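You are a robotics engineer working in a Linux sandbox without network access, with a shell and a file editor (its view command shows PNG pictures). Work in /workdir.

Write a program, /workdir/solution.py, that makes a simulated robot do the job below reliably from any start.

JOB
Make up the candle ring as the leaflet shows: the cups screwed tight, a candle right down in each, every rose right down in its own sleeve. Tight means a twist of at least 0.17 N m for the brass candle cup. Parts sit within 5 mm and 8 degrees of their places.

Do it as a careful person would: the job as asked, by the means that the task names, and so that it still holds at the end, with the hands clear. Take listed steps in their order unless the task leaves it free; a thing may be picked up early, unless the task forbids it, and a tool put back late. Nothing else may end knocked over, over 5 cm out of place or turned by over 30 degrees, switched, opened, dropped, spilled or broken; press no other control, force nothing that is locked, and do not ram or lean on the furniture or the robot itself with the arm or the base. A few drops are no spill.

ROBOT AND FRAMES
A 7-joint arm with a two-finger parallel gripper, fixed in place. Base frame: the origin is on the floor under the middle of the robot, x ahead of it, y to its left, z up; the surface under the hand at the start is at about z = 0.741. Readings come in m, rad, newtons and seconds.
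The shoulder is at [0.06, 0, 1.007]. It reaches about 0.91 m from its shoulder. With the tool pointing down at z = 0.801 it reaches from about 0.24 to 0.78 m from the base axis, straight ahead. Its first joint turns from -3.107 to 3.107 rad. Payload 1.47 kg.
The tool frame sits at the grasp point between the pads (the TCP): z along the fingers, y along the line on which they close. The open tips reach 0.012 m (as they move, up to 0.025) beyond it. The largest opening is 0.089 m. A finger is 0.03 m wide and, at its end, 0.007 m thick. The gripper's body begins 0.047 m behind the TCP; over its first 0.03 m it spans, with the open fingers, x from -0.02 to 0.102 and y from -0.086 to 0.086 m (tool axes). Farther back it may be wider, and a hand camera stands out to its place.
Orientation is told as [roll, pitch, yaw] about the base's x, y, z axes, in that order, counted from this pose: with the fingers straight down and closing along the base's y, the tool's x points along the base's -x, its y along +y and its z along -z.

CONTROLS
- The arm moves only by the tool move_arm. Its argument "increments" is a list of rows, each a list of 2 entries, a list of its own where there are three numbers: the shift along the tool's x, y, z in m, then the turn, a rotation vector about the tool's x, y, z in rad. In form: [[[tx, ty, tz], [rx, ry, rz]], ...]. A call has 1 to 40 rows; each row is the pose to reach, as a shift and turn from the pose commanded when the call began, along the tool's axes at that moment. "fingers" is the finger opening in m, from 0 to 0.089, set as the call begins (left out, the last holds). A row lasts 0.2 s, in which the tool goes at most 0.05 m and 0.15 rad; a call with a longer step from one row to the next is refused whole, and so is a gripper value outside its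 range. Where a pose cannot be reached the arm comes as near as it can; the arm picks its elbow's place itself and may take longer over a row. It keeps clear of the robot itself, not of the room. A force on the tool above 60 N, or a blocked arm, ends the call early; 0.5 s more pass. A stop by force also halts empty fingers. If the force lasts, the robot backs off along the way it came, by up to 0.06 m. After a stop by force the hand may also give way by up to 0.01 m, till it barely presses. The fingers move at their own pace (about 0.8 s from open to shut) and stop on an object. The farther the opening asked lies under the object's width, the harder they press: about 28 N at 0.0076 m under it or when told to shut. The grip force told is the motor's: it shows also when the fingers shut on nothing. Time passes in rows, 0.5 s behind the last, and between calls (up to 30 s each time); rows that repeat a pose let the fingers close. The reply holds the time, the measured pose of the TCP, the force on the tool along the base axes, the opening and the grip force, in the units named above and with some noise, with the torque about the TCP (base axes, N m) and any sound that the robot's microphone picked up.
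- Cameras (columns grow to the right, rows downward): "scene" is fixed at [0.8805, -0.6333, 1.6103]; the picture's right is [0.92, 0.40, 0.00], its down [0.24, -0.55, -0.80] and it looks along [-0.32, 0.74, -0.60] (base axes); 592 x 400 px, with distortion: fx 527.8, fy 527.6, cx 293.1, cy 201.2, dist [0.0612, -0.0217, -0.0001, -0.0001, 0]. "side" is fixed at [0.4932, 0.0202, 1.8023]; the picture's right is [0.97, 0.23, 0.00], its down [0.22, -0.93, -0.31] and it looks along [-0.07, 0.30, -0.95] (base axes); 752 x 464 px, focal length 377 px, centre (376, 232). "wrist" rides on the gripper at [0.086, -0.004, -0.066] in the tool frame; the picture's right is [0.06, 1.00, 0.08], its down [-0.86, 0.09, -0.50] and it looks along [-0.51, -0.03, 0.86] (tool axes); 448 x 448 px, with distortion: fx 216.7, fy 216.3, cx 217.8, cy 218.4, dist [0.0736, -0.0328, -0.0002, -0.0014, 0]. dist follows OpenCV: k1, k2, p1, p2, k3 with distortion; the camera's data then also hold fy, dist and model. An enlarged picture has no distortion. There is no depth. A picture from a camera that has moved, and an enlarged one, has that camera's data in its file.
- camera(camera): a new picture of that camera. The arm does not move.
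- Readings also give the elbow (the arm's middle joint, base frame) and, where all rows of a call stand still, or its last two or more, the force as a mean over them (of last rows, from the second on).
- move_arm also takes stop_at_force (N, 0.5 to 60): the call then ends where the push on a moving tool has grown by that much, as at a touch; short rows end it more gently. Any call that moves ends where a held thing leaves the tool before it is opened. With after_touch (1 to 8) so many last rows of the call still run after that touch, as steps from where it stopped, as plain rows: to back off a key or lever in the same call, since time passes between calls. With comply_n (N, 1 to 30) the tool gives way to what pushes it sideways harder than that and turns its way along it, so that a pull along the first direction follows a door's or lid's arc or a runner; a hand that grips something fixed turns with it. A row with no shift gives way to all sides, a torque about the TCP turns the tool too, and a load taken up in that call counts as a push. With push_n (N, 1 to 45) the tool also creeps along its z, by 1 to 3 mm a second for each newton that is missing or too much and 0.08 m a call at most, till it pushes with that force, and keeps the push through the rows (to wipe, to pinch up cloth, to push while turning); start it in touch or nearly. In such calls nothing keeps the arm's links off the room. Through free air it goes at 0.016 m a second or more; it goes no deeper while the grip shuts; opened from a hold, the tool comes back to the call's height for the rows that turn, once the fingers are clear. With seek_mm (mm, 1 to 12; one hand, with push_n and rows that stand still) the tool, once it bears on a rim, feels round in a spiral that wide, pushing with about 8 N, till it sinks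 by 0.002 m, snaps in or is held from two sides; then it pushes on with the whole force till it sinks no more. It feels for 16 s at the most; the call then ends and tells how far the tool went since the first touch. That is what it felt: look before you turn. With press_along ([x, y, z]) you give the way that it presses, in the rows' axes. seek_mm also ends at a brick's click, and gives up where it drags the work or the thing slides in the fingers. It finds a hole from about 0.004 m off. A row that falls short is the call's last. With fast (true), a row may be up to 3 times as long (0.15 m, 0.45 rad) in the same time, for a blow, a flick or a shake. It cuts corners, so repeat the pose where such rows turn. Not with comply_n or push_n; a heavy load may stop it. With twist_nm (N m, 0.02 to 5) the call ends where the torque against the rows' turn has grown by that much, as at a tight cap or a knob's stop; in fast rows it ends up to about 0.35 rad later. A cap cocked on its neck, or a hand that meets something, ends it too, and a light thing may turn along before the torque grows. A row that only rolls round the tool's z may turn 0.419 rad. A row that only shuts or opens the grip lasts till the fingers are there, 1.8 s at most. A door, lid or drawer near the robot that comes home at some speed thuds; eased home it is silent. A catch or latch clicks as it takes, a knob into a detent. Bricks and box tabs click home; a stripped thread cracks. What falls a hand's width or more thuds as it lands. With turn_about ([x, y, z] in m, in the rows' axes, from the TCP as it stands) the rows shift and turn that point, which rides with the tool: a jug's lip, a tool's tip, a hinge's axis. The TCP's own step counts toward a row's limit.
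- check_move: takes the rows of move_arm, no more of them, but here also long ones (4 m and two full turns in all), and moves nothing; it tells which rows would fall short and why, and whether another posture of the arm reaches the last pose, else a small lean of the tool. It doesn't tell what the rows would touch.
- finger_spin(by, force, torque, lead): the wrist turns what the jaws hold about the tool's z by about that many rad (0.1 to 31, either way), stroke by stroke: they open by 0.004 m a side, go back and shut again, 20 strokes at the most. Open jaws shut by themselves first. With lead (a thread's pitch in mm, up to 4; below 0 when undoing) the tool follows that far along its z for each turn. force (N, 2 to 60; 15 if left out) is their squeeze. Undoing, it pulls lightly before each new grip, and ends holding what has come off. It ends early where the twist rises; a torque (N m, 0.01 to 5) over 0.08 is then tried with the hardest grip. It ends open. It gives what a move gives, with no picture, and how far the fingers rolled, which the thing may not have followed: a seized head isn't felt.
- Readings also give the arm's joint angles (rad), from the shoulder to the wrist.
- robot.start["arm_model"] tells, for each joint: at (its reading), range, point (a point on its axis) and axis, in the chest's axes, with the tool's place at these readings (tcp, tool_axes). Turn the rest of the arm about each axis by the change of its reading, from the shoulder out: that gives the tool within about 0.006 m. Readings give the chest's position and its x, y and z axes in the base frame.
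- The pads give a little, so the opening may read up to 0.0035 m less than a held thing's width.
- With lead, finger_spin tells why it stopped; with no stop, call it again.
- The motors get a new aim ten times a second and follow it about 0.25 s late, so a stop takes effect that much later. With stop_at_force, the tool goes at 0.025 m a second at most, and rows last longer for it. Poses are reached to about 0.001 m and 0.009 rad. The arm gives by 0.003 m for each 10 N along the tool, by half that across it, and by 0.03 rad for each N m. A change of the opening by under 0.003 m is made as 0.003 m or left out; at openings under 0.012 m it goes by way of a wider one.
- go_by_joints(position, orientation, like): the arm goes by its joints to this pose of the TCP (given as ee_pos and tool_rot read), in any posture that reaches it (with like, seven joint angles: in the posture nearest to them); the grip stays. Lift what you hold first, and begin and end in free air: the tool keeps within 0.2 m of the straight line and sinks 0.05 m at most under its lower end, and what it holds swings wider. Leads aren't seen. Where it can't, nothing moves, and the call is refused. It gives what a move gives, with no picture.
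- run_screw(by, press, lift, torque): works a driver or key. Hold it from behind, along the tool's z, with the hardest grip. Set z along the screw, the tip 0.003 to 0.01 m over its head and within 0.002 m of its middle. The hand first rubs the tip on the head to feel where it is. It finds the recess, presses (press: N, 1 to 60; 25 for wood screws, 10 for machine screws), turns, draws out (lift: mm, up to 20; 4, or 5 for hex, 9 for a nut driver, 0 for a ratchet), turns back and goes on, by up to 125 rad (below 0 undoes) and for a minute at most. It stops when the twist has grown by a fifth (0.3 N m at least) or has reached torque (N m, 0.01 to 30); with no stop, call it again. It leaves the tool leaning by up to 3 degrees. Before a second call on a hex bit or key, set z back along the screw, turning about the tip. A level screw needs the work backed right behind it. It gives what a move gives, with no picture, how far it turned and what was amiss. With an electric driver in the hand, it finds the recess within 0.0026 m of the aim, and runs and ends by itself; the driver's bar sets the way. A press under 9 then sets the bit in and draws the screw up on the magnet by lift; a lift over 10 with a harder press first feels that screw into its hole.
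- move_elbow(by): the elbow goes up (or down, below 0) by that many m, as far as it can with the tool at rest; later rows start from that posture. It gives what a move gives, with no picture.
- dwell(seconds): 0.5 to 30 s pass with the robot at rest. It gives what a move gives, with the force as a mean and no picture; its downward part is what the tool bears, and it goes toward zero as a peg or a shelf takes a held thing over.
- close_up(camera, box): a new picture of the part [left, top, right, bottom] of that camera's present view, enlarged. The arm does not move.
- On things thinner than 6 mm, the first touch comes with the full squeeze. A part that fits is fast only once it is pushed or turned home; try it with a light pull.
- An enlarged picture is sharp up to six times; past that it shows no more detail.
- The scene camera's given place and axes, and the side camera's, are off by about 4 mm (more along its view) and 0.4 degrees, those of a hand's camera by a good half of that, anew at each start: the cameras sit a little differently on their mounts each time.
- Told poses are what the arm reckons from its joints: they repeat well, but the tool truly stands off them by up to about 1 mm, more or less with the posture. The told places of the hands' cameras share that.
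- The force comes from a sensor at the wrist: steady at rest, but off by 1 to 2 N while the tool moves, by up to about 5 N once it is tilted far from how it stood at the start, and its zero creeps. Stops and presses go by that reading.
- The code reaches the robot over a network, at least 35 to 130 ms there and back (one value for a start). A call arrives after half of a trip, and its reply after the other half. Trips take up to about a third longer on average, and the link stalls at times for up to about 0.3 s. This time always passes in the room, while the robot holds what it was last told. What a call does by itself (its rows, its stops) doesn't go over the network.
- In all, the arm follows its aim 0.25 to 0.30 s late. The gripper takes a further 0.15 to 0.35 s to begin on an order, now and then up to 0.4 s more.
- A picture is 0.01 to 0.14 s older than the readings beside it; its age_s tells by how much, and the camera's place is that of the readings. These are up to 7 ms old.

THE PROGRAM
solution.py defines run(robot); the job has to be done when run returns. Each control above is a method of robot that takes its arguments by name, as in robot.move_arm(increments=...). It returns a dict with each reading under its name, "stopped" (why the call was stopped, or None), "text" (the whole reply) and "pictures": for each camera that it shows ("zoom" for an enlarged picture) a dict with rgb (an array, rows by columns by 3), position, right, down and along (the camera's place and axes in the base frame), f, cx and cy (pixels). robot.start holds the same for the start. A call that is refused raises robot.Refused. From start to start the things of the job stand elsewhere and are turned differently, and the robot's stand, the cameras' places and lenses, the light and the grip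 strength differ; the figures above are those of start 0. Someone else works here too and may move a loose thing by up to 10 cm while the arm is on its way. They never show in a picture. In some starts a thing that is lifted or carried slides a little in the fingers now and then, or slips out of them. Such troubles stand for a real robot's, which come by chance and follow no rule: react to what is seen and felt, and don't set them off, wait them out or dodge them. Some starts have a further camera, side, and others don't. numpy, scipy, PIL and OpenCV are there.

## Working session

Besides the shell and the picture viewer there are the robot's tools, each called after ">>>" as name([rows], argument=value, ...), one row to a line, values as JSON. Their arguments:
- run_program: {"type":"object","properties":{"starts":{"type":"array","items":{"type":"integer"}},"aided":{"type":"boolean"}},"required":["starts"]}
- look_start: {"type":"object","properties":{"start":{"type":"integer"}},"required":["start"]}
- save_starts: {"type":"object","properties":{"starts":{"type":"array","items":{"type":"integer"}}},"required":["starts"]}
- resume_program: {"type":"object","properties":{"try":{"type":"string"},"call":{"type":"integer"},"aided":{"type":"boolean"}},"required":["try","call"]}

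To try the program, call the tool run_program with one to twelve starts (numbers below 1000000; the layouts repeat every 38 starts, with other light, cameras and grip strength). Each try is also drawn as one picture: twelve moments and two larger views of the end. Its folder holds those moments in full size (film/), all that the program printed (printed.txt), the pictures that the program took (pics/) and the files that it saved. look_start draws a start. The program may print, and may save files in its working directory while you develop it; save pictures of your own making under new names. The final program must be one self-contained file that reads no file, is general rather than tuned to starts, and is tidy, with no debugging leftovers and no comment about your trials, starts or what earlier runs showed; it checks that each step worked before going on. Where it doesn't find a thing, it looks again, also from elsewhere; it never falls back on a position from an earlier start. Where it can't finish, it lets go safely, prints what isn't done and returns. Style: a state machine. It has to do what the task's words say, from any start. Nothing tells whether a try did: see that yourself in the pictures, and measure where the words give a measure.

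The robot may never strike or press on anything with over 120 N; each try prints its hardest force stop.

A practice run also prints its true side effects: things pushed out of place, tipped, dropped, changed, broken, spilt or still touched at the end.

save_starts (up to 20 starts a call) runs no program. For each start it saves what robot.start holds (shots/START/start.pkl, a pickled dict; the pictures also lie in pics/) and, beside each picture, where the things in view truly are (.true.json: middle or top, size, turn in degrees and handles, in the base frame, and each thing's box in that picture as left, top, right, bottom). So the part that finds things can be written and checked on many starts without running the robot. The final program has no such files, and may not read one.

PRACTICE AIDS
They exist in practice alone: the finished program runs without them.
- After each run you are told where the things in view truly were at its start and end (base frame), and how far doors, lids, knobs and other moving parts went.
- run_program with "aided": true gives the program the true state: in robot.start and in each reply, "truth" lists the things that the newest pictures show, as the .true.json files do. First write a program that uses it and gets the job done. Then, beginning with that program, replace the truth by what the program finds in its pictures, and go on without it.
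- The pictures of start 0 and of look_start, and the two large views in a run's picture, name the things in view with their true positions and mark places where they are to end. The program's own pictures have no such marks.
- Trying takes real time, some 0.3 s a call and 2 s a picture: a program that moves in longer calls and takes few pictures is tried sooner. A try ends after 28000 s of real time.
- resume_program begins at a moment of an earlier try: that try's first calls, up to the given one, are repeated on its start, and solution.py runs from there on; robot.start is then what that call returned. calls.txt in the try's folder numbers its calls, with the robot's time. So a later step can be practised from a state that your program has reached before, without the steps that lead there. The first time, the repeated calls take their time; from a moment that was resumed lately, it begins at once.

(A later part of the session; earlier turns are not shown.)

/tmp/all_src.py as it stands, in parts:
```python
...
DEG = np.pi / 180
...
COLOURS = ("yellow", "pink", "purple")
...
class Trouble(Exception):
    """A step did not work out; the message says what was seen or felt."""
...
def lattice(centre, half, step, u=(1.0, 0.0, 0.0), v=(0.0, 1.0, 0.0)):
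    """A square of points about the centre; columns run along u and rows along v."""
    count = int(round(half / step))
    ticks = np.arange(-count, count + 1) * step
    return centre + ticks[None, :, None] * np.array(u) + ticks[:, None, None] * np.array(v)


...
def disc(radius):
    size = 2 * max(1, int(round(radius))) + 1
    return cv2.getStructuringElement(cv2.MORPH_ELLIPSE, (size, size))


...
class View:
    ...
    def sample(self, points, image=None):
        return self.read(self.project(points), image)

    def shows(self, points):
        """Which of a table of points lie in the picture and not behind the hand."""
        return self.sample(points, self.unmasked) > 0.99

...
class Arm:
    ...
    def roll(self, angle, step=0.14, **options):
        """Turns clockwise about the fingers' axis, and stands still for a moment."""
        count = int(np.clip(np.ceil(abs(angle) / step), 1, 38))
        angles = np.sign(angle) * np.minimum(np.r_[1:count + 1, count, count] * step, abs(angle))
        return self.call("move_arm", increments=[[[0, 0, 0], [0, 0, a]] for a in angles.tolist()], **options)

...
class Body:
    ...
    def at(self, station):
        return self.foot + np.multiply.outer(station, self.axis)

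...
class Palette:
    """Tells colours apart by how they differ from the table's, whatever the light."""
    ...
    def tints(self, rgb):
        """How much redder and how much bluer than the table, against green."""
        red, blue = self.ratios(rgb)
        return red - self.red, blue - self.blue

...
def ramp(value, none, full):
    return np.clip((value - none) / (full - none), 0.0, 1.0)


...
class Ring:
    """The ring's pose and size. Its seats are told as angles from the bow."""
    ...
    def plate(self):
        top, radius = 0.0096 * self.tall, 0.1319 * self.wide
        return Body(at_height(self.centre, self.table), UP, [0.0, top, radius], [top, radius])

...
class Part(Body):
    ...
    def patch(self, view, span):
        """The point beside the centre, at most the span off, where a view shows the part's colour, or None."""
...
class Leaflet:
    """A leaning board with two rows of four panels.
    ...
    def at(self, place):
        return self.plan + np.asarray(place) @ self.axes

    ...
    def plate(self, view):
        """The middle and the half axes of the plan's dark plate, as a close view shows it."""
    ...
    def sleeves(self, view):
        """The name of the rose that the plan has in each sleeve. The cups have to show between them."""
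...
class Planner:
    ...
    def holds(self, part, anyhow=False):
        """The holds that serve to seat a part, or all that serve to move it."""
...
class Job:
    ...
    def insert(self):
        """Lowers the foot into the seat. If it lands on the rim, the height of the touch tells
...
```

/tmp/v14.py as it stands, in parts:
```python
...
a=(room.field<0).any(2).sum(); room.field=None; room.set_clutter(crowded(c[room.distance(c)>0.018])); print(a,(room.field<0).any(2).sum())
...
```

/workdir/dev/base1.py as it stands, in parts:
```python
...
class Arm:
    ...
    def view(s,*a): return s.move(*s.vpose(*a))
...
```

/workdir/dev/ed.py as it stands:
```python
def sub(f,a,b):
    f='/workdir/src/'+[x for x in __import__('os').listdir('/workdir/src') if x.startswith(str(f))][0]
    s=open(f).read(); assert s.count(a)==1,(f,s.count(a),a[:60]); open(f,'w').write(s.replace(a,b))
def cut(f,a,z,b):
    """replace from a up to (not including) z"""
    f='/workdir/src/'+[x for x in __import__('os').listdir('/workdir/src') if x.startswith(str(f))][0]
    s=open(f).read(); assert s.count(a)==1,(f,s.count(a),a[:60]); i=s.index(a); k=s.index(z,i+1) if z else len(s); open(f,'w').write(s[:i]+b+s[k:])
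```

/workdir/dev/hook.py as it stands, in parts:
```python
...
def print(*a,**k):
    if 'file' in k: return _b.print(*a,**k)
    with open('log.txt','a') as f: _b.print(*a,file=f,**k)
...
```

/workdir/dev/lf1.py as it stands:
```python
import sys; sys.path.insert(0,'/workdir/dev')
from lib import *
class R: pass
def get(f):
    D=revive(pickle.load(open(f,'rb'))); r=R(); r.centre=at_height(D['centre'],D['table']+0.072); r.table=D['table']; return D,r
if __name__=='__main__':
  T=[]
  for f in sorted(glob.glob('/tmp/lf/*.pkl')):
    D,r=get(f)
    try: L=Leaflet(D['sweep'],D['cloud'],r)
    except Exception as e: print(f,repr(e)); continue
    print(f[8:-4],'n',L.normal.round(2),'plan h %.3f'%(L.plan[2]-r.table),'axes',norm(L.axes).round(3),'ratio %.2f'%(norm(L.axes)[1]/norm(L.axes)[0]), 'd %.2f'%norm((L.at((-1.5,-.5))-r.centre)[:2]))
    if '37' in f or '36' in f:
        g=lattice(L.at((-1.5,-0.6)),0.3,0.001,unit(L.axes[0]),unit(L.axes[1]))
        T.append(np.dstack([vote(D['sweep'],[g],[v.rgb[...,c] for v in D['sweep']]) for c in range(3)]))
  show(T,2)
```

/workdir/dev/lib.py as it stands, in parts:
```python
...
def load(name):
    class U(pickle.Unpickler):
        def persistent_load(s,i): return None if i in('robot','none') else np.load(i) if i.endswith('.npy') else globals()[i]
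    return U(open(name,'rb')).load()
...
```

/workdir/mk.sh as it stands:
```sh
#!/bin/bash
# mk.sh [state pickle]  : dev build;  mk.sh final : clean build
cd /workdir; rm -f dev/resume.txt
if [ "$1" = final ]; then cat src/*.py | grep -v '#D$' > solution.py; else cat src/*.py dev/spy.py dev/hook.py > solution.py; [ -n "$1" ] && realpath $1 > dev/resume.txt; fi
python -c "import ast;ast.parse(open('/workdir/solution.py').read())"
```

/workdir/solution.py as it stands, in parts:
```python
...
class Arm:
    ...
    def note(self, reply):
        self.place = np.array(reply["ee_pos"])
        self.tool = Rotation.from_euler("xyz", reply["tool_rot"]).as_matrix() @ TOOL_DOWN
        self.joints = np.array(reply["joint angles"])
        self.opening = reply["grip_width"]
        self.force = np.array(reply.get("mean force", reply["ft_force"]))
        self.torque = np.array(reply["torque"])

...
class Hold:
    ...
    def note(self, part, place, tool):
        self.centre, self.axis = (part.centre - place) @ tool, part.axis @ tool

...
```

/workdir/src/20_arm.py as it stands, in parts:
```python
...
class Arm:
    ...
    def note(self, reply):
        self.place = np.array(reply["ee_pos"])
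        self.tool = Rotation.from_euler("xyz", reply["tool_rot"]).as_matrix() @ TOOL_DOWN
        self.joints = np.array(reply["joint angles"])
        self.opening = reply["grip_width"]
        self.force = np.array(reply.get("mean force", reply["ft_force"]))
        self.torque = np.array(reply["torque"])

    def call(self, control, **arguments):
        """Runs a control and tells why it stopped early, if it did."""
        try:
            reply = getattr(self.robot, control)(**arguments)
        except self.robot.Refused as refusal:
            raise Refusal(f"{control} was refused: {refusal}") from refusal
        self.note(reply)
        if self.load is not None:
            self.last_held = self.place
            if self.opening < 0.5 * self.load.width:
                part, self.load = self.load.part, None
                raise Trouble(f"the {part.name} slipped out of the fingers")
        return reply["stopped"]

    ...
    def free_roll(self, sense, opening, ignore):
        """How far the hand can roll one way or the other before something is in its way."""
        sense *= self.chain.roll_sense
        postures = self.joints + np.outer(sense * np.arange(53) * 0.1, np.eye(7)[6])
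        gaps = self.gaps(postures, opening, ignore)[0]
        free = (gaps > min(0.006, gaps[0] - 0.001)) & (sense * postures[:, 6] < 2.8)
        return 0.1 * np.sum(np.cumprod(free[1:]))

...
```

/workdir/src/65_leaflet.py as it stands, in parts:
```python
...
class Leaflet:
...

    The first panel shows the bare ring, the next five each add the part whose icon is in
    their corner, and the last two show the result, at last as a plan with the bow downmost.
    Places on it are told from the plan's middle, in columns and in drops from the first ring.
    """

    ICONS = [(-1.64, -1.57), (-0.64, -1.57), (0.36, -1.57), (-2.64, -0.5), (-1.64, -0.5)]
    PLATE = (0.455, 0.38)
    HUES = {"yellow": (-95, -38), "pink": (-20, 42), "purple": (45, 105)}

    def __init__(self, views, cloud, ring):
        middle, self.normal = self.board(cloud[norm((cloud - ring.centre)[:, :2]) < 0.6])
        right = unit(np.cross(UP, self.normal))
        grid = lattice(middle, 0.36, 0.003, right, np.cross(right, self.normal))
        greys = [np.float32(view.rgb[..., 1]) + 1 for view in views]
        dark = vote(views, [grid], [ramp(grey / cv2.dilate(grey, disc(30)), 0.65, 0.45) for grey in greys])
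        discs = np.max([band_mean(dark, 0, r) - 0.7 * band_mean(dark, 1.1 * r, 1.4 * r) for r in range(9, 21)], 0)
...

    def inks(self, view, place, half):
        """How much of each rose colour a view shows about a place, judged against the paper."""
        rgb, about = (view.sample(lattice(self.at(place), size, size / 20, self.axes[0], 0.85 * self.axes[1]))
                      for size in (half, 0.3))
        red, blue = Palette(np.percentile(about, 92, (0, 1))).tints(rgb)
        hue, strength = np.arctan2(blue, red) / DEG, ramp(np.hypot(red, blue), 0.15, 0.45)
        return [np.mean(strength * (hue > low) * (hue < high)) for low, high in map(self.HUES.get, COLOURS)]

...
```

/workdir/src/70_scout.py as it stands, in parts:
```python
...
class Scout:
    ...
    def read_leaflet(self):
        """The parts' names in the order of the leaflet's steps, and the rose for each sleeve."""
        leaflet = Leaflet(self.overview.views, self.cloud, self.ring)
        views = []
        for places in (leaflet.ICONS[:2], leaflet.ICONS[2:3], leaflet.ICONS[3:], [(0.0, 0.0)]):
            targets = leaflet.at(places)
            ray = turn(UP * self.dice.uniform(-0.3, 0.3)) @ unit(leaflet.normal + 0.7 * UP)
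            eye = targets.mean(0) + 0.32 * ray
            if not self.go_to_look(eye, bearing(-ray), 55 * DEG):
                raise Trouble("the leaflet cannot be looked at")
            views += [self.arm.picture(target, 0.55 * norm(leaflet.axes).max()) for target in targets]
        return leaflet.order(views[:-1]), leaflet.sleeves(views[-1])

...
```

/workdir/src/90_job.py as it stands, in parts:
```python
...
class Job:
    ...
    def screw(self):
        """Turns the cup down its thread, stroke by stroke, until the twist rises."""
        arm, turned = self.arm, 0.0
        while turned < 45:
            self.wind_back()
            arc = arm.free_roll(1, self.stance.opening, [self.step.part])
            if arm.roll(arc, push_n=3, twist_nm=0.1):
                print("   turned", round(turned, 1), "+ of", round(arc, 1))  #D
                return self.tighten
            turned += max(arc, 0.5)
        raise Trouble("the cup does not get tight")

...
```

```bash
cd /workdir/dev && cat > lf4.py <<'E'
from lf1 import *
import collections
S=collections.defaultdict(list)
for f in sorted(glob.glob('/tmp/lf/*.pkl')):
    if '37' in f: continue
    D,r=get(f)
    L=Leaflet(D['sweep'],D['cloud'],r); v=D['close'][-1]
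    m,h=L.plate(v); names=L.sleeves(v)
    places=m+0.77*h*np.column_stack([np.sin(Ring.SLEEVES),np.cos(Ring.SLEEVES)])
    grey=np.median(v.sample(lattice(L.at(m),0.15,0.01,*L.axes)),(0,1))
    for p,n in zip(places,names):
        rgb,about=(v.sample(lattice(L.at(p),s,s/20,L.axes[0],0.85*L.axes[1])) for s in (0.04,0.3))
        for k,ref in enumerate((np.percentile(about,92,(0,1)),grey)):
            red,blue=Palette(ref).tints(rgb.mean((0,1)))
            S[n,k].append((np.arctan2(blue,red)/DEG,np.hypot(red,blue)))
            if '31.' in f or '34.' in f: print(f[-6:-4],n,k,np.round(S[n,k][-1],2),ref.round())
for k in sorted(S): a=np.array(S[k]); print(k,'hue',np.percentile(a[:,0],(0,5,50,95,100)).round(),'str',np.percentile(a[:,1],(0,5,50,100)).round(2))
E
python lf4.py
```

```text
31 yellow rose 0 [-72.02   0.52] [255. 255. 255.]
31 yellow rose 1 [-65.99   0.43] [108. 110.  99.]
31 purple rose 0 [45.29  0.19] [255. 255. 255.]
31 purple rose 1 [57.54  0.28] [108. 110.  99.]
31 pink rose 0 [-5.96  0.36] [255. 255. 255.]
31 pink rose 1 [9.64 0.37] [108. 110.  99.]
31 pink rose 0 [-4.84  0.37] [255. 255. 255.]
31 pink rose 1 [9.94 0.39] [108. 110.  99.]
31 purple rose 0 [47.71  0.23] [255. 255. 255.]
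31 purple rose 1 [57.94  0.31] [108. 110.  99.]
31 yellow rose 0 [-72.41   0.53] [255. 255. 255.]
31 yellow rose 1 [-66.62   0.44] [108. 110.  99.]
34 yellow rose 0 [-61.76   0.4 ] [255. 255. 255.]
34 yellow rose 1 [-67.     0.38] [113. 108. 108.]
34 purple rose 0 [52.47  0.28] [255. 255. 255.]
34 purple rose 1 [59.72  0.26] [113. 108. 108.]
34 pink rose 0 [9.23 0.39] [255. 255. 255.]
34 pink rose 1 [10.48  0.35] [113. 108. 108.]
34 pink rose 0 [8.61 0.41] [255. 255. 255.]
34 pink rose 1 [9.73 0.37] [113. 108. 108.]
34 purple rose 0 [52.17  0.3 ] [255. 255. 255.]
34 purple rose 1 [58.85  0.28] [113. 108. 108.]
34 yellow rose 0 [-62.54   0.42] [255. 255. 255.]
34 yellow rose 1 [-67.59   0.4 ] [113. 108. 108.]
('pink rose', 0) hue [-6.  9. 16. 24. 26.] str [0.3  0.32 0.37 0.46]
('pink rose', 1) hue [-1.  3. 11. 19. 22.] str [0.31 0.34 0.39 0.5 ]
('purple rose', 0) hue [45. 62. 66. 70. 73.] str [0.19 0.27 0.32 0.39]
('purple rose', 1) hue [54. 54. 58. 62. 64.] str [0.26 0.26 0.31 0.38]
('yellow rose', 0) hue [-74. -73. -69. -62. -60.] str [0.3  0.32 0.39 0.53]
('yellow rose', 1) hue [-73. -71. -66. -59. -55.] str [0.34 0.36 0.43 0.58]
```

```bash
cd /workdir && cat > /tmp/e.py <<'E'
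import sys; sys.path.insert(0,'/workdir/dev')
from ed import *
cut('65','    def inks(self','',"""    def patch(self, view, place, half):
        \"\"\"The colours that a view shows in a square about a place.\"\"\"
        return view.sample(lattice(self.at(place), half, half / 20, self.axes[0], 0.85 * self.axes[1]))

    def inks(self, rgb, palette):
        \"\"\"How much of each rose colour a patch holds.\"\"\"
        red, blue = palette.tints(rgb)
        hue, strength = np.arctan2(blue, red) / DEG, ramp(np.hypot(red, blue), 0.15, 0.45)
        return [np.mean(strength * (hue > low) * (hue < high)) for low, high in map(self.HUES.get, COLOURS)]

    def read(self, icon_views, plan_view):
        \"\"\"The order of the parts and the rose for each sleeve. Colours are judged against the plan's grey plate.\"\"\"
        middle, half = self.plate(plan_view)
        palette = Palette(np.median(self.patch(plan_view, middle, 0.15), (0, 1)))
        angles = np.append(Ring.SLEEVES, Ring.STUDS)
        seats = middle + 0.77 * half * np.column_stack([np.sin(angles), np.cos(angles)])
        icons = [self.inks(self.patch(view, place, 0.16), palette) for view, place in zip(icon_views, self.ICONS)]
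        plan = [self.inks(self.patch(plan_view, place, 0.055), palette) for place in seats]
        return self.order(np.array(icons)), self.sleeves(np.array(plan))

    def plate(self, view):
        \"\"\"The middle and the half axes of the plan's dark plate, as a close view shows it.\"\"\"
        places = lattice(np.zeros(2), 0.6, 0.01, (1.0, 0.0), (0.0, 1.0))
        grey, shown = view.sample(self.at(places))[..., 1], view.shows(self.at(places))
        dark = ndimage.binary_fill_holes(shown & (grey < np.percentile(grey[shown], (20, 80)).mean()))
        blobs = ndimage.label(ndimage.binary_opening(dark, disc(12)))[0]
        inside = places[blobs == blobs[len(blobs) // 2, len(blobs) // 2]]
        if np.abs(2 * inside.std(0) / self.PLATE - 1).max() > 0.15:
            raise Trouble("the leaflet's plan is not seen whole")
        return inside.mean(0), 2 * inside.std(0)

    @staticmethod
    def sleeves(inks):
        \"\"\"The name of the rose that the plan has in each sleeve. The cups have to show between them.\"\"\"
        print("   plan", np.int32(inks.max(1) * 100), int(np.median(inks, 1).max() * 100), end="")  #D
        roses, cups = np.split(np.take(COLOURS, inks.argmax(1)), [len(Ring.SLEEVES)])
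        plain = inks.max(1) > 0.08 + 2 * np.median(inks, 1)
        if not plain.all() or sorted(roses) != sorted(2 * COLOURS) or set(cups) != {"yellow"}:
            raise Trouble("the leaflet's plan cannot be read")
        return [f"{colour} rose" for colour in roses]

    @staticmethod
    def order(inks):
        \"\"\"The parts' names in the order of their icons. A cup is like a large yellow rose.\"\"\"
        print("   icons", np.int32(inks.max(1) * 100), int(np.median(inks, 1).max() * 100), end="")  #D
        looks = {f"{colour} rose": row for colour, row in zip(COLOURS, np.eye(3))}
        looks.update(cup=1.5 * looks["yellow rose"], candle=np.zeros(3))
        orders = [names for names in itertools.permutations(looks) if names.index("cup") < names.index("candle")]
        order = max(orders, key=lambda names: np.sum(inks * [looks[name] for name in names]))
        if any(ink @ looks[name] < 0.03 for ink, name in zip(inks, order) if name != "candle"):
            raise Trouble("the leaflet's steps cannot be read")
        return order
""")
sub('65','HUES = {"yellow": (-95, -38), "pink": (-20, 42), "purple": (45, 105)}','HUES = {"yellow": (-95, -35), "pink": (-22, 36), "purple": (38, 100)}')
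sub('70','return leaflet.order(views[:-1]), leaflet.sleeves(views[-1])','return leaflet.read(views[:-1], views[-1])')
# arm
sub('20','''        self.torque = np.array(reply["torque"])
''','''        self.torque = np.array(reply["torque"])
        self.roll_limits = reply.get("joints allow a turn about the tool's z of", (np.inf, -np.inf))
''')
sub('20','''        sense *= self.chain.roll_sense
        postures''','''        limit = np.max(np.multiply(self.roll_limits, sense))
        sense *= self.chain.roll_sense
        postures''')
sub('20','return 0.1 * np.sum(np.cumprod(free[1:]))','return min(0.1 * np.sum(np.cumprod(free[1:])), limit)')
sub('20','if self.opening < 0.5 * self.load.width:','if self.opening < 0.5 * self.load.width or "left the tool" in (reply["stopped"] or ""):')
sub('90','''            if arm.roll(arc, push_n=3, twist_nm=0.1):
''','''            stopped = arm.roll(arc, push_n=3, twist_nm=0.1)
            if stopped and "blocked" not in stopped:
''')
E
python /tmp/e.py; cat > dev/lf3.py <<'E'
from lf1 import *
for f in sorted(glob.glob('/tmp/lf/*.pkl')):
    D,r=get(f)
    L=Leaflet(D['sweep'],D['cloud'],r)
    print(f[17:-4],end='')
    try: print(' ',*(''.join(n[0] if n[0]=='y' else n[1] if n[0]=='p' else n[1].upper() for n in x) for x in L.read(D['close'][:-1],D['close'][-1])))
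    except Trouble as e: print(' ',e)
E
cd dev && python lf3.py
```

```text
0   icons [34 14 16 11  1] 0   plan [41 68 62 62 67 42 65 64 65] 0  UiyuA uyiiyu
2   icons [32 14 15 10  2] 0   plan [44 73 67 65 70 45 72 68 70] 0  UiyuA uyiiyu
3   icons [35 15 14 15  3] 0   plan [79 61 78 75 58 79 80 77 77] 0  UiuyA yuiiuy
4   icons [31 14 15 12  1] 0   plan [49 79 75 76 70 49 78 71 69] 0  UiyuA uyiiyu
5   icons [35 15 16 13  1] 0   plan [51 72 66 66 73 48 71 73 73] 0  UiyuA uyiiyu
6   icons [34 14 15  9  2] 0   plan [37 67 55 54 68 36 64 65 68] 0  UiyuA uyiiyu
7   icons [34 15 16 14  3] 0   plan [57 87 76 76 81 58 85 81 81] 0  UiyuA uyiiyu
8   icons [36 15 11 16  3] 0   plan [75 51 66 65 48 79 75 74 77] 0  UiuyA yuiiuy
1   icons [35 16 16 14  3] 0   plan [64 80 82 80 79 63 77 78 79] 0  UiyuA uyiiyu
10   icons [32 14 15 11  2] 0   plan [45 71 64 64 68 45 73 66 66] 0  UiyuA uyiiyu
11   icons [33 15 16 11  4] 0   plan [47 73 76 75 72 46 67 70 69] 0  UiyuA uyiiyu
12   icons [34 15 13 16  3] 1   plan [73 53 72 73 53 71 75 73 75] 0  UiuyA yuiiuy
13   icons [28 14 14 11  1] 0   plan [43 65 69 70 68 42 61 55 65] 0  UiyuA uyiiyu
9   icons [34 15 15 12  2] 0   plan [45 69 70 67 64 44 71 68 65] 0  UiyuA uyiiyu
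14   icons [33 15 10 17  3] 0   plan [66 42 61 62 41 66 67 67 67] 0  UiuyA yuiiuy
15   icons [35 15 12 16  2] 0   plan [78 53 77 74 55 76 80 78 76] 0  UiuyA yuiiuy
16   icons [35 15 16 11  2] 1   plan [48 74 70 69 72 48 72 73 70] 0  UiyuA uyiiyu
17   icons [33 15 16 13  2] 0   plan [53 79 76 75 77 55 78 75 74] 0  UiyuA uyiiyu
18   icons [33 14 15 12  2] 0   plan [55 82 79 80 80 54 80 79 78] 0  UiyuA uyiiyu
19   icons [34 15 16 12  2] 0   plan [48 78 66 68 78 46 77 76 77] 0  UiyuA uyiiyu
38   icons [34 15 16 12  2] 0   plan [51 76 72 72 74 52 74 72 72] 0  UiyuA uyiiyu
40   icons [32 14 15 11  2] 0   plan [42 70 60 61 67 43 68 64 67] 0  UiyuA uyiiyu
41   icons [35 15 11 16  2] 0   plan [72 47 67 66 48 74 74 68 71] 0  UiuyA yuiiuy
42   icons [32 13 15 10  1] 0   plan [39 69 59 57 61 40 70 64 62] 0  UiyuA uyiiyu
43   icons [33 15 15 13  1] 0   plan [54 74 74 74 75 51 72 71 73] 0  UiyuA uyiiyu
44   icons [33 15 15 11  2] 0   plan [50 71 72 73 73 49 67 68 71] 0  UiyuA uyiiyu
46   icons [32 14 11 14  2] 0   plan [76 54 74 75 51 78 78 78 78] 0  UiuyA yuiiuy
48   icons [33 14 15 10  2] 0   plan [44 76 69 67 73 45 78 69 71] 0  UiyuA uyiiyu
49   icons [34 15 16 13  5] 0   plan [59 81 79 79 80 57 77 77 79] 0  UiyuA uyiiyu
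50   icons [34 15 12 15  2] 0   plan [72 52 72 72 51 70 73 71 73] 0  UiuyA yuiiuy
20   icons [36 15 12 17  4] 0   plan [72 47 67 68 48 67 76 77 71] 0  UiuyA yuiiuy
21   icons [34 15 15 12  2] 0   plan [47 67 71 70 67 45 63 65 66] 0  UiyuA uyiiyu
22   icons [31 15 13 14  1] 0   plan [67 55 74 71 54 65 67 65 63] 0  UiuyA yuiiuy
23   icons [35 15 16 13  3] 0   plan [54 82 71 70 75 56 83 77 75] 0  UiyuA uyiiyu
24   icons [34 15 16 13  3] 0   plan [55 76 75 72 72 54 72 71 72] 0  UiyuA uyiiyu
25   icons [31 14 15 10  1] 0   plan [42 71 65 64 66 40 67 67 64] 0  UiyuA uyiiyu
39   icons [34 14 15 10  2] 0   plan [36 68 58 58 70 35 66 69 67] 0  UiyuA uyiiyu
45   icons [33 14 15 12  2] 0   plan [46 80 72 71 76 47 78 74 75] 0  UiyuA uyiiyu
47   icons [34 14 16 11  2] 0   plan [48 76 65 64 74 45 78 74 74] 0  UiyuA uyiiyu
51   icons [33 15 15 13  2] 0   plan [52 78 70 70 76 52 76 74 75] 0  UiyuA uyiiyu
52   icons [32 14 12 15  3] 0   plan [68 50 66 66 49 67 71 69 69] 0  UiuyA yuiiuy
53   icons [33 15 13 15  4] 0   plan [81 59 75 74 62 78 83 79 76] 0  UiuyA yuiiuy
54   icons [34 14 15 10  2] 0   plan [42 71 62 62 69 42 70 69 68] 0  UiyuA uyiiyu
55   icons [31 14 15 11  1] 0   plan [49 76 76 76 74 55 75 73 71] 0  UiyuA uyiiyu
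56   icons [35 15 16 13  3] 0   plan [48 77 70 69 76 48 76 76 74] 0  UiyuA uyiiyu
62   icons [34 15 15 10  2] 0   plan [50 76 67 66 73 51 72 70 72] 0  UiyuA uyiiyu
26   icons [33 15 15 11  2] 0   plan [45 77 71 71 73 48 76 72 71] 0  UiyuA uyiiyu
27   icons [33 15 13 16  2] 0   plan [77 63 81 82 59 82 76 77 82] 0  UiuyA yuiiuy
28   icons [34 15 15 11  2] 0   plan [44 69 66 67 68 47 70 71 67] 0  UiyuA uyiiyu
29   icons [35 16 16 13  4] 1   plan [52 74 74 72 72 52 72 74 71] 0  UiyuA uyiiyu
30   icons [34 15 16 12  3] 0   plan [53 84 78 77 85 56 82 82 84] 0  UiyuA uyiiyu
31   icons [35 15 11 16  3] 0   plan [73 50 70 69 50 73 74 71 72] 0  UiuyA yuiiuy
32   icons [36 16 17 14  2] 2   plan [52 79 77 75 74 54 81 76 75] 0  UiyuA uyiiyu
33   icons [31 14 15 13  1] 0   plan [58 79 76 77 78 57 78 81 80] 0  UiyuA uyiiyu
34   icons [32 14  9 15  1] 0   plan [69 41 65 66 42 68 71 70 69] 0  UiuyA yuiiuy
35   icons [34 15 11 16  1] 0   plan [72 50 65 65 47 73 70 73 72] 0  UiuyA yuiiuy
36   icons [33 14 11 14  1] 0   plan [70 43 65 65 48 65 71 68 65] 0  UiuyA yuiiuy
37   icons [32 15 15 13  1] 0   plan [41 43 32 32 33 40 55 31 44] 0  UiyuA uyiiyu
```

```bash
cd /workdir && cat > /tmp/e.py <<'E'
import sys; sys.path.insert(0,'/workdir/dev')
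from ed import *
sub('20','''            if self.opening < 0.5 * self.load.width or "left the tool" in (reply["stopped"] or ""):''','''            if "left the tool" in (reply["stopped"] or ""):
                self.note(self.robot.dwell(seconds=1.0))
            if self.opening < 0.5 * self.load.width:''')
E
python /tmp/e.py; cat runs/034_start34/printed.txt; echo; cat runs/035_start34/printed.txt | head -60; cat runs/035_start34/solution.py | head -30; tail -8 runs/035_start34/calls.txt; tail -4 runs/036_start34/calls.txt;  tail -4 runs/037_start34/calls.txt; cat runs/036_start34/solution.py | head
```

```text
A cup is tight at 0.42 N m.
pick: the fingers did not shut on the cup
pick: the cup slipped out of the fingers
A cup is tight at 0.54 N m.
A cup is tight at 0.34 N m.
carry: the arm was held up on its way
carry: the purple rose slipped out of the fingers
choose: no loose purple rose was found
choose: no loose purple rose was found
choose: no loose purple rose was found
choose: no loose purple rose was found
choose: no loose purple rose was found
choose: no loose purple rose was found
Not done: the purple rose at 260 degrees from the bow; the yellow rose at 20 degrees from the bow; the yellow rose at 340 degrees from the bow; the candle at 60 degrees from the bow; the candle at 180 degrees from the bow; the candle at 300 degrees from the bow; the last check

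time_s: 1083.1
ee_pos: [0.5174, 0.1782, 0.9364]
tool_rot: [-0.004, -0.532, 2.356]
ft_force: [-0.1, -0.4, -0.9]
torque: [0.1, 0.02, -0.02]
grip_width: 0.0
grip_force: 20.7
joint angles: [0.141, 0.323, 0.033, 1.738, 0.426, 1.417, 0.822]
elbow: [0.201, 0.0221, 1.2679]
chest position: [0.0, -0.0001, 1.007]
chest axes: [[1.0, -0.0001, 0.0], [0.0001, 1.0, 0.0], [0.0, 0.0, 1.0]]
heard: thud
time_s: 1084.8
ee_pos: [0.5174, 0.1781, 0.9359]
tool_rot: [-0.003, -0.53, 2.359]
ft_force: [-0.3, -0.4, -0.6]
mean force: [-0.28, -0.5, -0.61]
torque: [0.1, -0.01, -0.03]
grip_width: 0.0
grip_force: 20.6
joint angles: [0.143, 0.325, 0.033, 1.738, 0.424, 1.417, 0.82]
elbow: [0.201, 0.0221, 1.2679]
chest position: [0.0, -0.0001, 1.007]
chest axes: [[1.0, 0.0, 0.0], [0.0, 1.0, 0.0], [0.0, 0.0, 1.0]]
def run(robot):
    print(robot.start["text"][:700])
    robot.camera(camera="wrist")
    robot.camera(camera="scene")
    print(robot.dwell(seconds=1)["text"][:500])
696 1074.3 s move_arm
697 1076.4 s move_arm
698 1079.6 s move_arm
699 1081.1 s go_by_joints
700 1083.1 s go_by_joints
701 1083.2 s camera
702 1083.3 s camera
703 1084.8 s dwell
699 1081.1 s go_by_joints
700 1081.1 s camera
701 1081.2 s camera
702 1082.8 s dwell
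698 1079.6 s move_arm
699 1079.7 s camera
700 1079.8 s camera
701 1081.4 s dwell
def run(robot):
    print(robot.start["text"][:700])
    robot.camera(camera="wrist")
    robot.camera(camera="scene")
    print(robot.dwell(seconds=1)["text"][:500])
```

```bash
cd /workdir && cat src/80_planner.py
```

```text
# ---------------------------------------------------------------- choosing grips

class Hold:
    """A way for a part to sit between the fingers: its centre and axis in the tool frame."""

    ROLLS = round_about(24)

    def __init__(self, part, station, width, bite, slant, cost):
        self.part, self.width, self.slant, self.cost = part, width, slant, cost
        self.axis = -np.array([np.sin(slant), 0.0, np.cos(slant)])
        aside = -np.clip(np.sin(2 * slant), -0.8, 0.8) * (part.BITES[0] - bite)
        pinch = np.array([aside, 0.0, finger_reach(width) - bite * min(part.tall, 1.0)])
        self.centre = pinch + self.axis * (part.CENTRE - station) * part.tall

    def held(self, place, tool):
        """The part as it stands when the tool has this pose."""
        return self.part.posed(place + tool @ self.centre, tool @ self.axis)

    def note(self, part, place, tool):
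        self.centre, self.axis = (part.centre - place) @ tool, part.axis @ tool

    def hull(self):
        part, spokes = self.part.posed(self.centre, self.axis), heading(round_about(8))[:, :2] @ across(self.axis)
        return np.vstack([part.at(station) + radius * spokes for start, end, radius in part.cylinders
                          for station in np.linspace(start, end, 3)])

    def fits(self, lens):
        """Whether the shut hand touches the part with its pads alone."""
        balls = hand_balls(self.width + 0.002, lens)
        return np.all(self.part.posed(self.centre, self.axis).distance(balls[:, :3]) > balls[:, 3] + 0.0003)

    def poses(self, centre, axis):
        """The tool's poses, all round the part's axis, that put the part at this pose."""
        def frame(along, side):
            return np.stack(np.broadcast_arrays(along, side, np.cross(along, side)), -1)

        own = frame(self.axis, unit([0.0, 1.0, 0.0] - self.axis * self.axis[1]))
        tools = frame(axis, heading(self.ROLLS)[:, :2] @ across(axis)) @ own.T
        return centre - tools @ self.centre, tools


Stance = namedtuple("Stance", "cost hold place tool posture opening")


class Planner:
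    """Chooses how the hand takes a part and how it puts it down."""

    def __init__(self, arm):
        self.arm, self.room = arm, arm.room
        self.shunned = []

    def holds(self, part, anyhow=False):
        """The holds that serve to seat a part, or all that serve to move it."""
        slants, price = (range(-180, 180, 10), 0.0) if anyhow else (part.SLANTS, part.SLANT_COST)
        grips, bites = (part.GRIPS, (*part.BITES, 0.001)) if anyhow else (part.GRIPS[:1], part.BITES)
        holds = [Hold(part, station, width * part.wide, bite, slant * DEG,
                      cost + 0.3 * shallow + price * abs(slant - slants[0]))
                 for station, width, cost in grips for shallow, bite in enumerate(bites) for slant in slants]
        return [hold for hold in holds if hold.fits(self.arm.lens[0])]

    def stances(self, holds, pose):
        """The free and reachable stances of the hand about a part in this pose, the best first."""
        arm, found = self.arm, []
        if not holds:
            return found
        places, tools = map(np.concatenate, zip(*(hold.poses(pose.centre, pose.axis) for hold in holds)))
        owners = np.repeat(holds, len(Hold.ROLLS))
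        above = tools[:, 2, 2] < -0.4
        places, tools, owners = places[above], tools[above], owners[above]
        if not above.any():
            return found
        postures, reached = arm.chain.solve(places, tools)
        reached &= arm.chain.solve(places + HOVER * UP, tools, postures)[1]
        dislike = 0.4 * arm.effort(postures) + ramp(postures[:, 3], 0.9, 0.5) + ramp(np.abs(postures[:, 6]), 2.7, 3.1)
        dislike += 2.0 * ramp(between(tools[:, :, 2], -UP), 30 * DEG, 66 * DEG) ** 2
        sight = np.linspace(pose.foot, places + tools @ arm.lens[0], 8)[1:] + 0.6 * HOVER * UP
        dislike += 1.2 * ramp(self.room.distance(sight, [holds[0].part]).min(0), 0.016, -0.005)
        failures = np.zeros(len(places))
        for failed in self.shunned:
            failures += ramp(between(tools[:, :, 0], failed.tool[:, 0]), 1.0, 0.0) * (norm(places - failed.place) < 0.04)
        for hold in holds:
            own = np.flatnonzero(reached & (owners == hold))
            if len(own) == 0:
                continue
            low = arm.gaps(postures[own], hold.width, [hold.part])[1]
            least = 0.0 if hold is arm.load else 0.002
            for play, extra in ((0.02, 0.0), (0.009, 0.4), (0.005, 1.2)):
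                gaps, floors = arm.gaps(postures[own], hold.width + play, [hold.part])
                costs = hold.cost + extra + 2.5 * ramp(gaps, 0.014, 0.0) ** 2 + dislike[own] + 2.0 * failures[own]
                free = (gaps > least * (0.5 + failures[own])) & (np.minimum(floors, low) > least)
                found += [Stance(cost, hold, places[k], tools[k], postures[k], hold.width + play)
                          for k, cost in zip(own[free], costs[free])]
        return sorted(found, key=lambda stance: stance.cost)

    def for_both(self, holds, part, goal):
        """The stances for taking a part whose holds also serve to put it at the goal's pose."""
        takes = self.stances(holds, part)
        puts = self.stances(list({take.hold: None for take in takes}), goal)
        later = {put.hold: put.cost - put.hold.cost for put in reversed(puts)}
        takes = [take._replace(cost=take.cost + later[take.hold]) for take in takes if take.hold in later]
        return sorted(takes, key=lambda take: take.cost)

    def parkings(self, part):
        """Poses on the bare table from which a part is easy to take, the best first."""
        room, shoulder = self.room, self.arm.chain.shoulder
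        spots = np.reshape([at_height(spot, room.floor + 0.02) for spot in room.spots], (-1, 3))
        space = room.distance(spots, [part])
        costs = ramp(space, 0.12, 0.03) + 3 * np.abs(norm((spots - shoulder)[:, :2]) - 0.48) + norm(spots - part.centre)
        chosen = []
        for index in np.argsort(costs):
            if space[index] > 0.035 and len(chosen) < 3 and all(norm(spots[index] - spot) > 0.08 for spot in chosen):
                chosen.append(spots[index])
        for tilt, spot in itertools.product(np.array(part.TILTS) * DEG, chosen):
            poses = [part.laid(spot, np.cos(tilt) * UP + np.sin(tilt) * way) for way in heading(round_about(8 if tilt else 1))]
            yield from sorted(poses, key=lambda pose: min([s.cost for s in self.stances(self.holds(part), pose)], default=np.inf))

    def shoves(self, part):
        """Stances beside a hemmed-in part from which the fingers can push it into the open, the best first."""
        found, middle = [], np.mean(self.room.tabletop, 0)
        for way, rise in itertools.product(heading(round_about(12)), (0.0, 0.5)):
            behind = part.centre - np.outer(np.arange(0.0, 0.15, 0.002), way)
            start = behind[np.argmax(part.distance(behind) > 0.026)] + rise * part.GRIPS[0][1] / 2 * UP
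            ahead = part.centre + np.outer([0.02, 0.04, 0.055], way)
            cost = 3 * ramp(self.room.distance(ahead, [part]), 0.05, 0.0).sum() + 20 * norm(ahead[-1] - middle) + rise
            found += [stance._replace(cost=stance.cost + cost)
                      for stance in self.stances([Hold(part, part.CENTRE, 0.0, 0.0, 0.0, 0.0)], part.posed(start, UP))]
        return sorted(found, key=lambda stance: stance.cost)

    def detour(self, part):
        """Stances for taking an awkwardly lying part and a handier pose for it, or None."""
        holds = list({take.hold: None for take in self.stances(self.holds(part, True), part)})
        for pose in self.parkings(part) if holds else ():
            stances = self.for_both(holds, part, pose)
            if stances:
                return stances, pose
        return None
```

```bash
cd /workdir && ./mk.sh final && cp solution.py old/final_040.py && diff old/final_033.py solution.py | grep -c '^[<>]'; python -m pyflakes solution.py 2>&1 | head; wc -l solution.py; grep -n '#D' solution.py
```

```text
74
python3.13: No module named pyflakes
2382 solution.py
```

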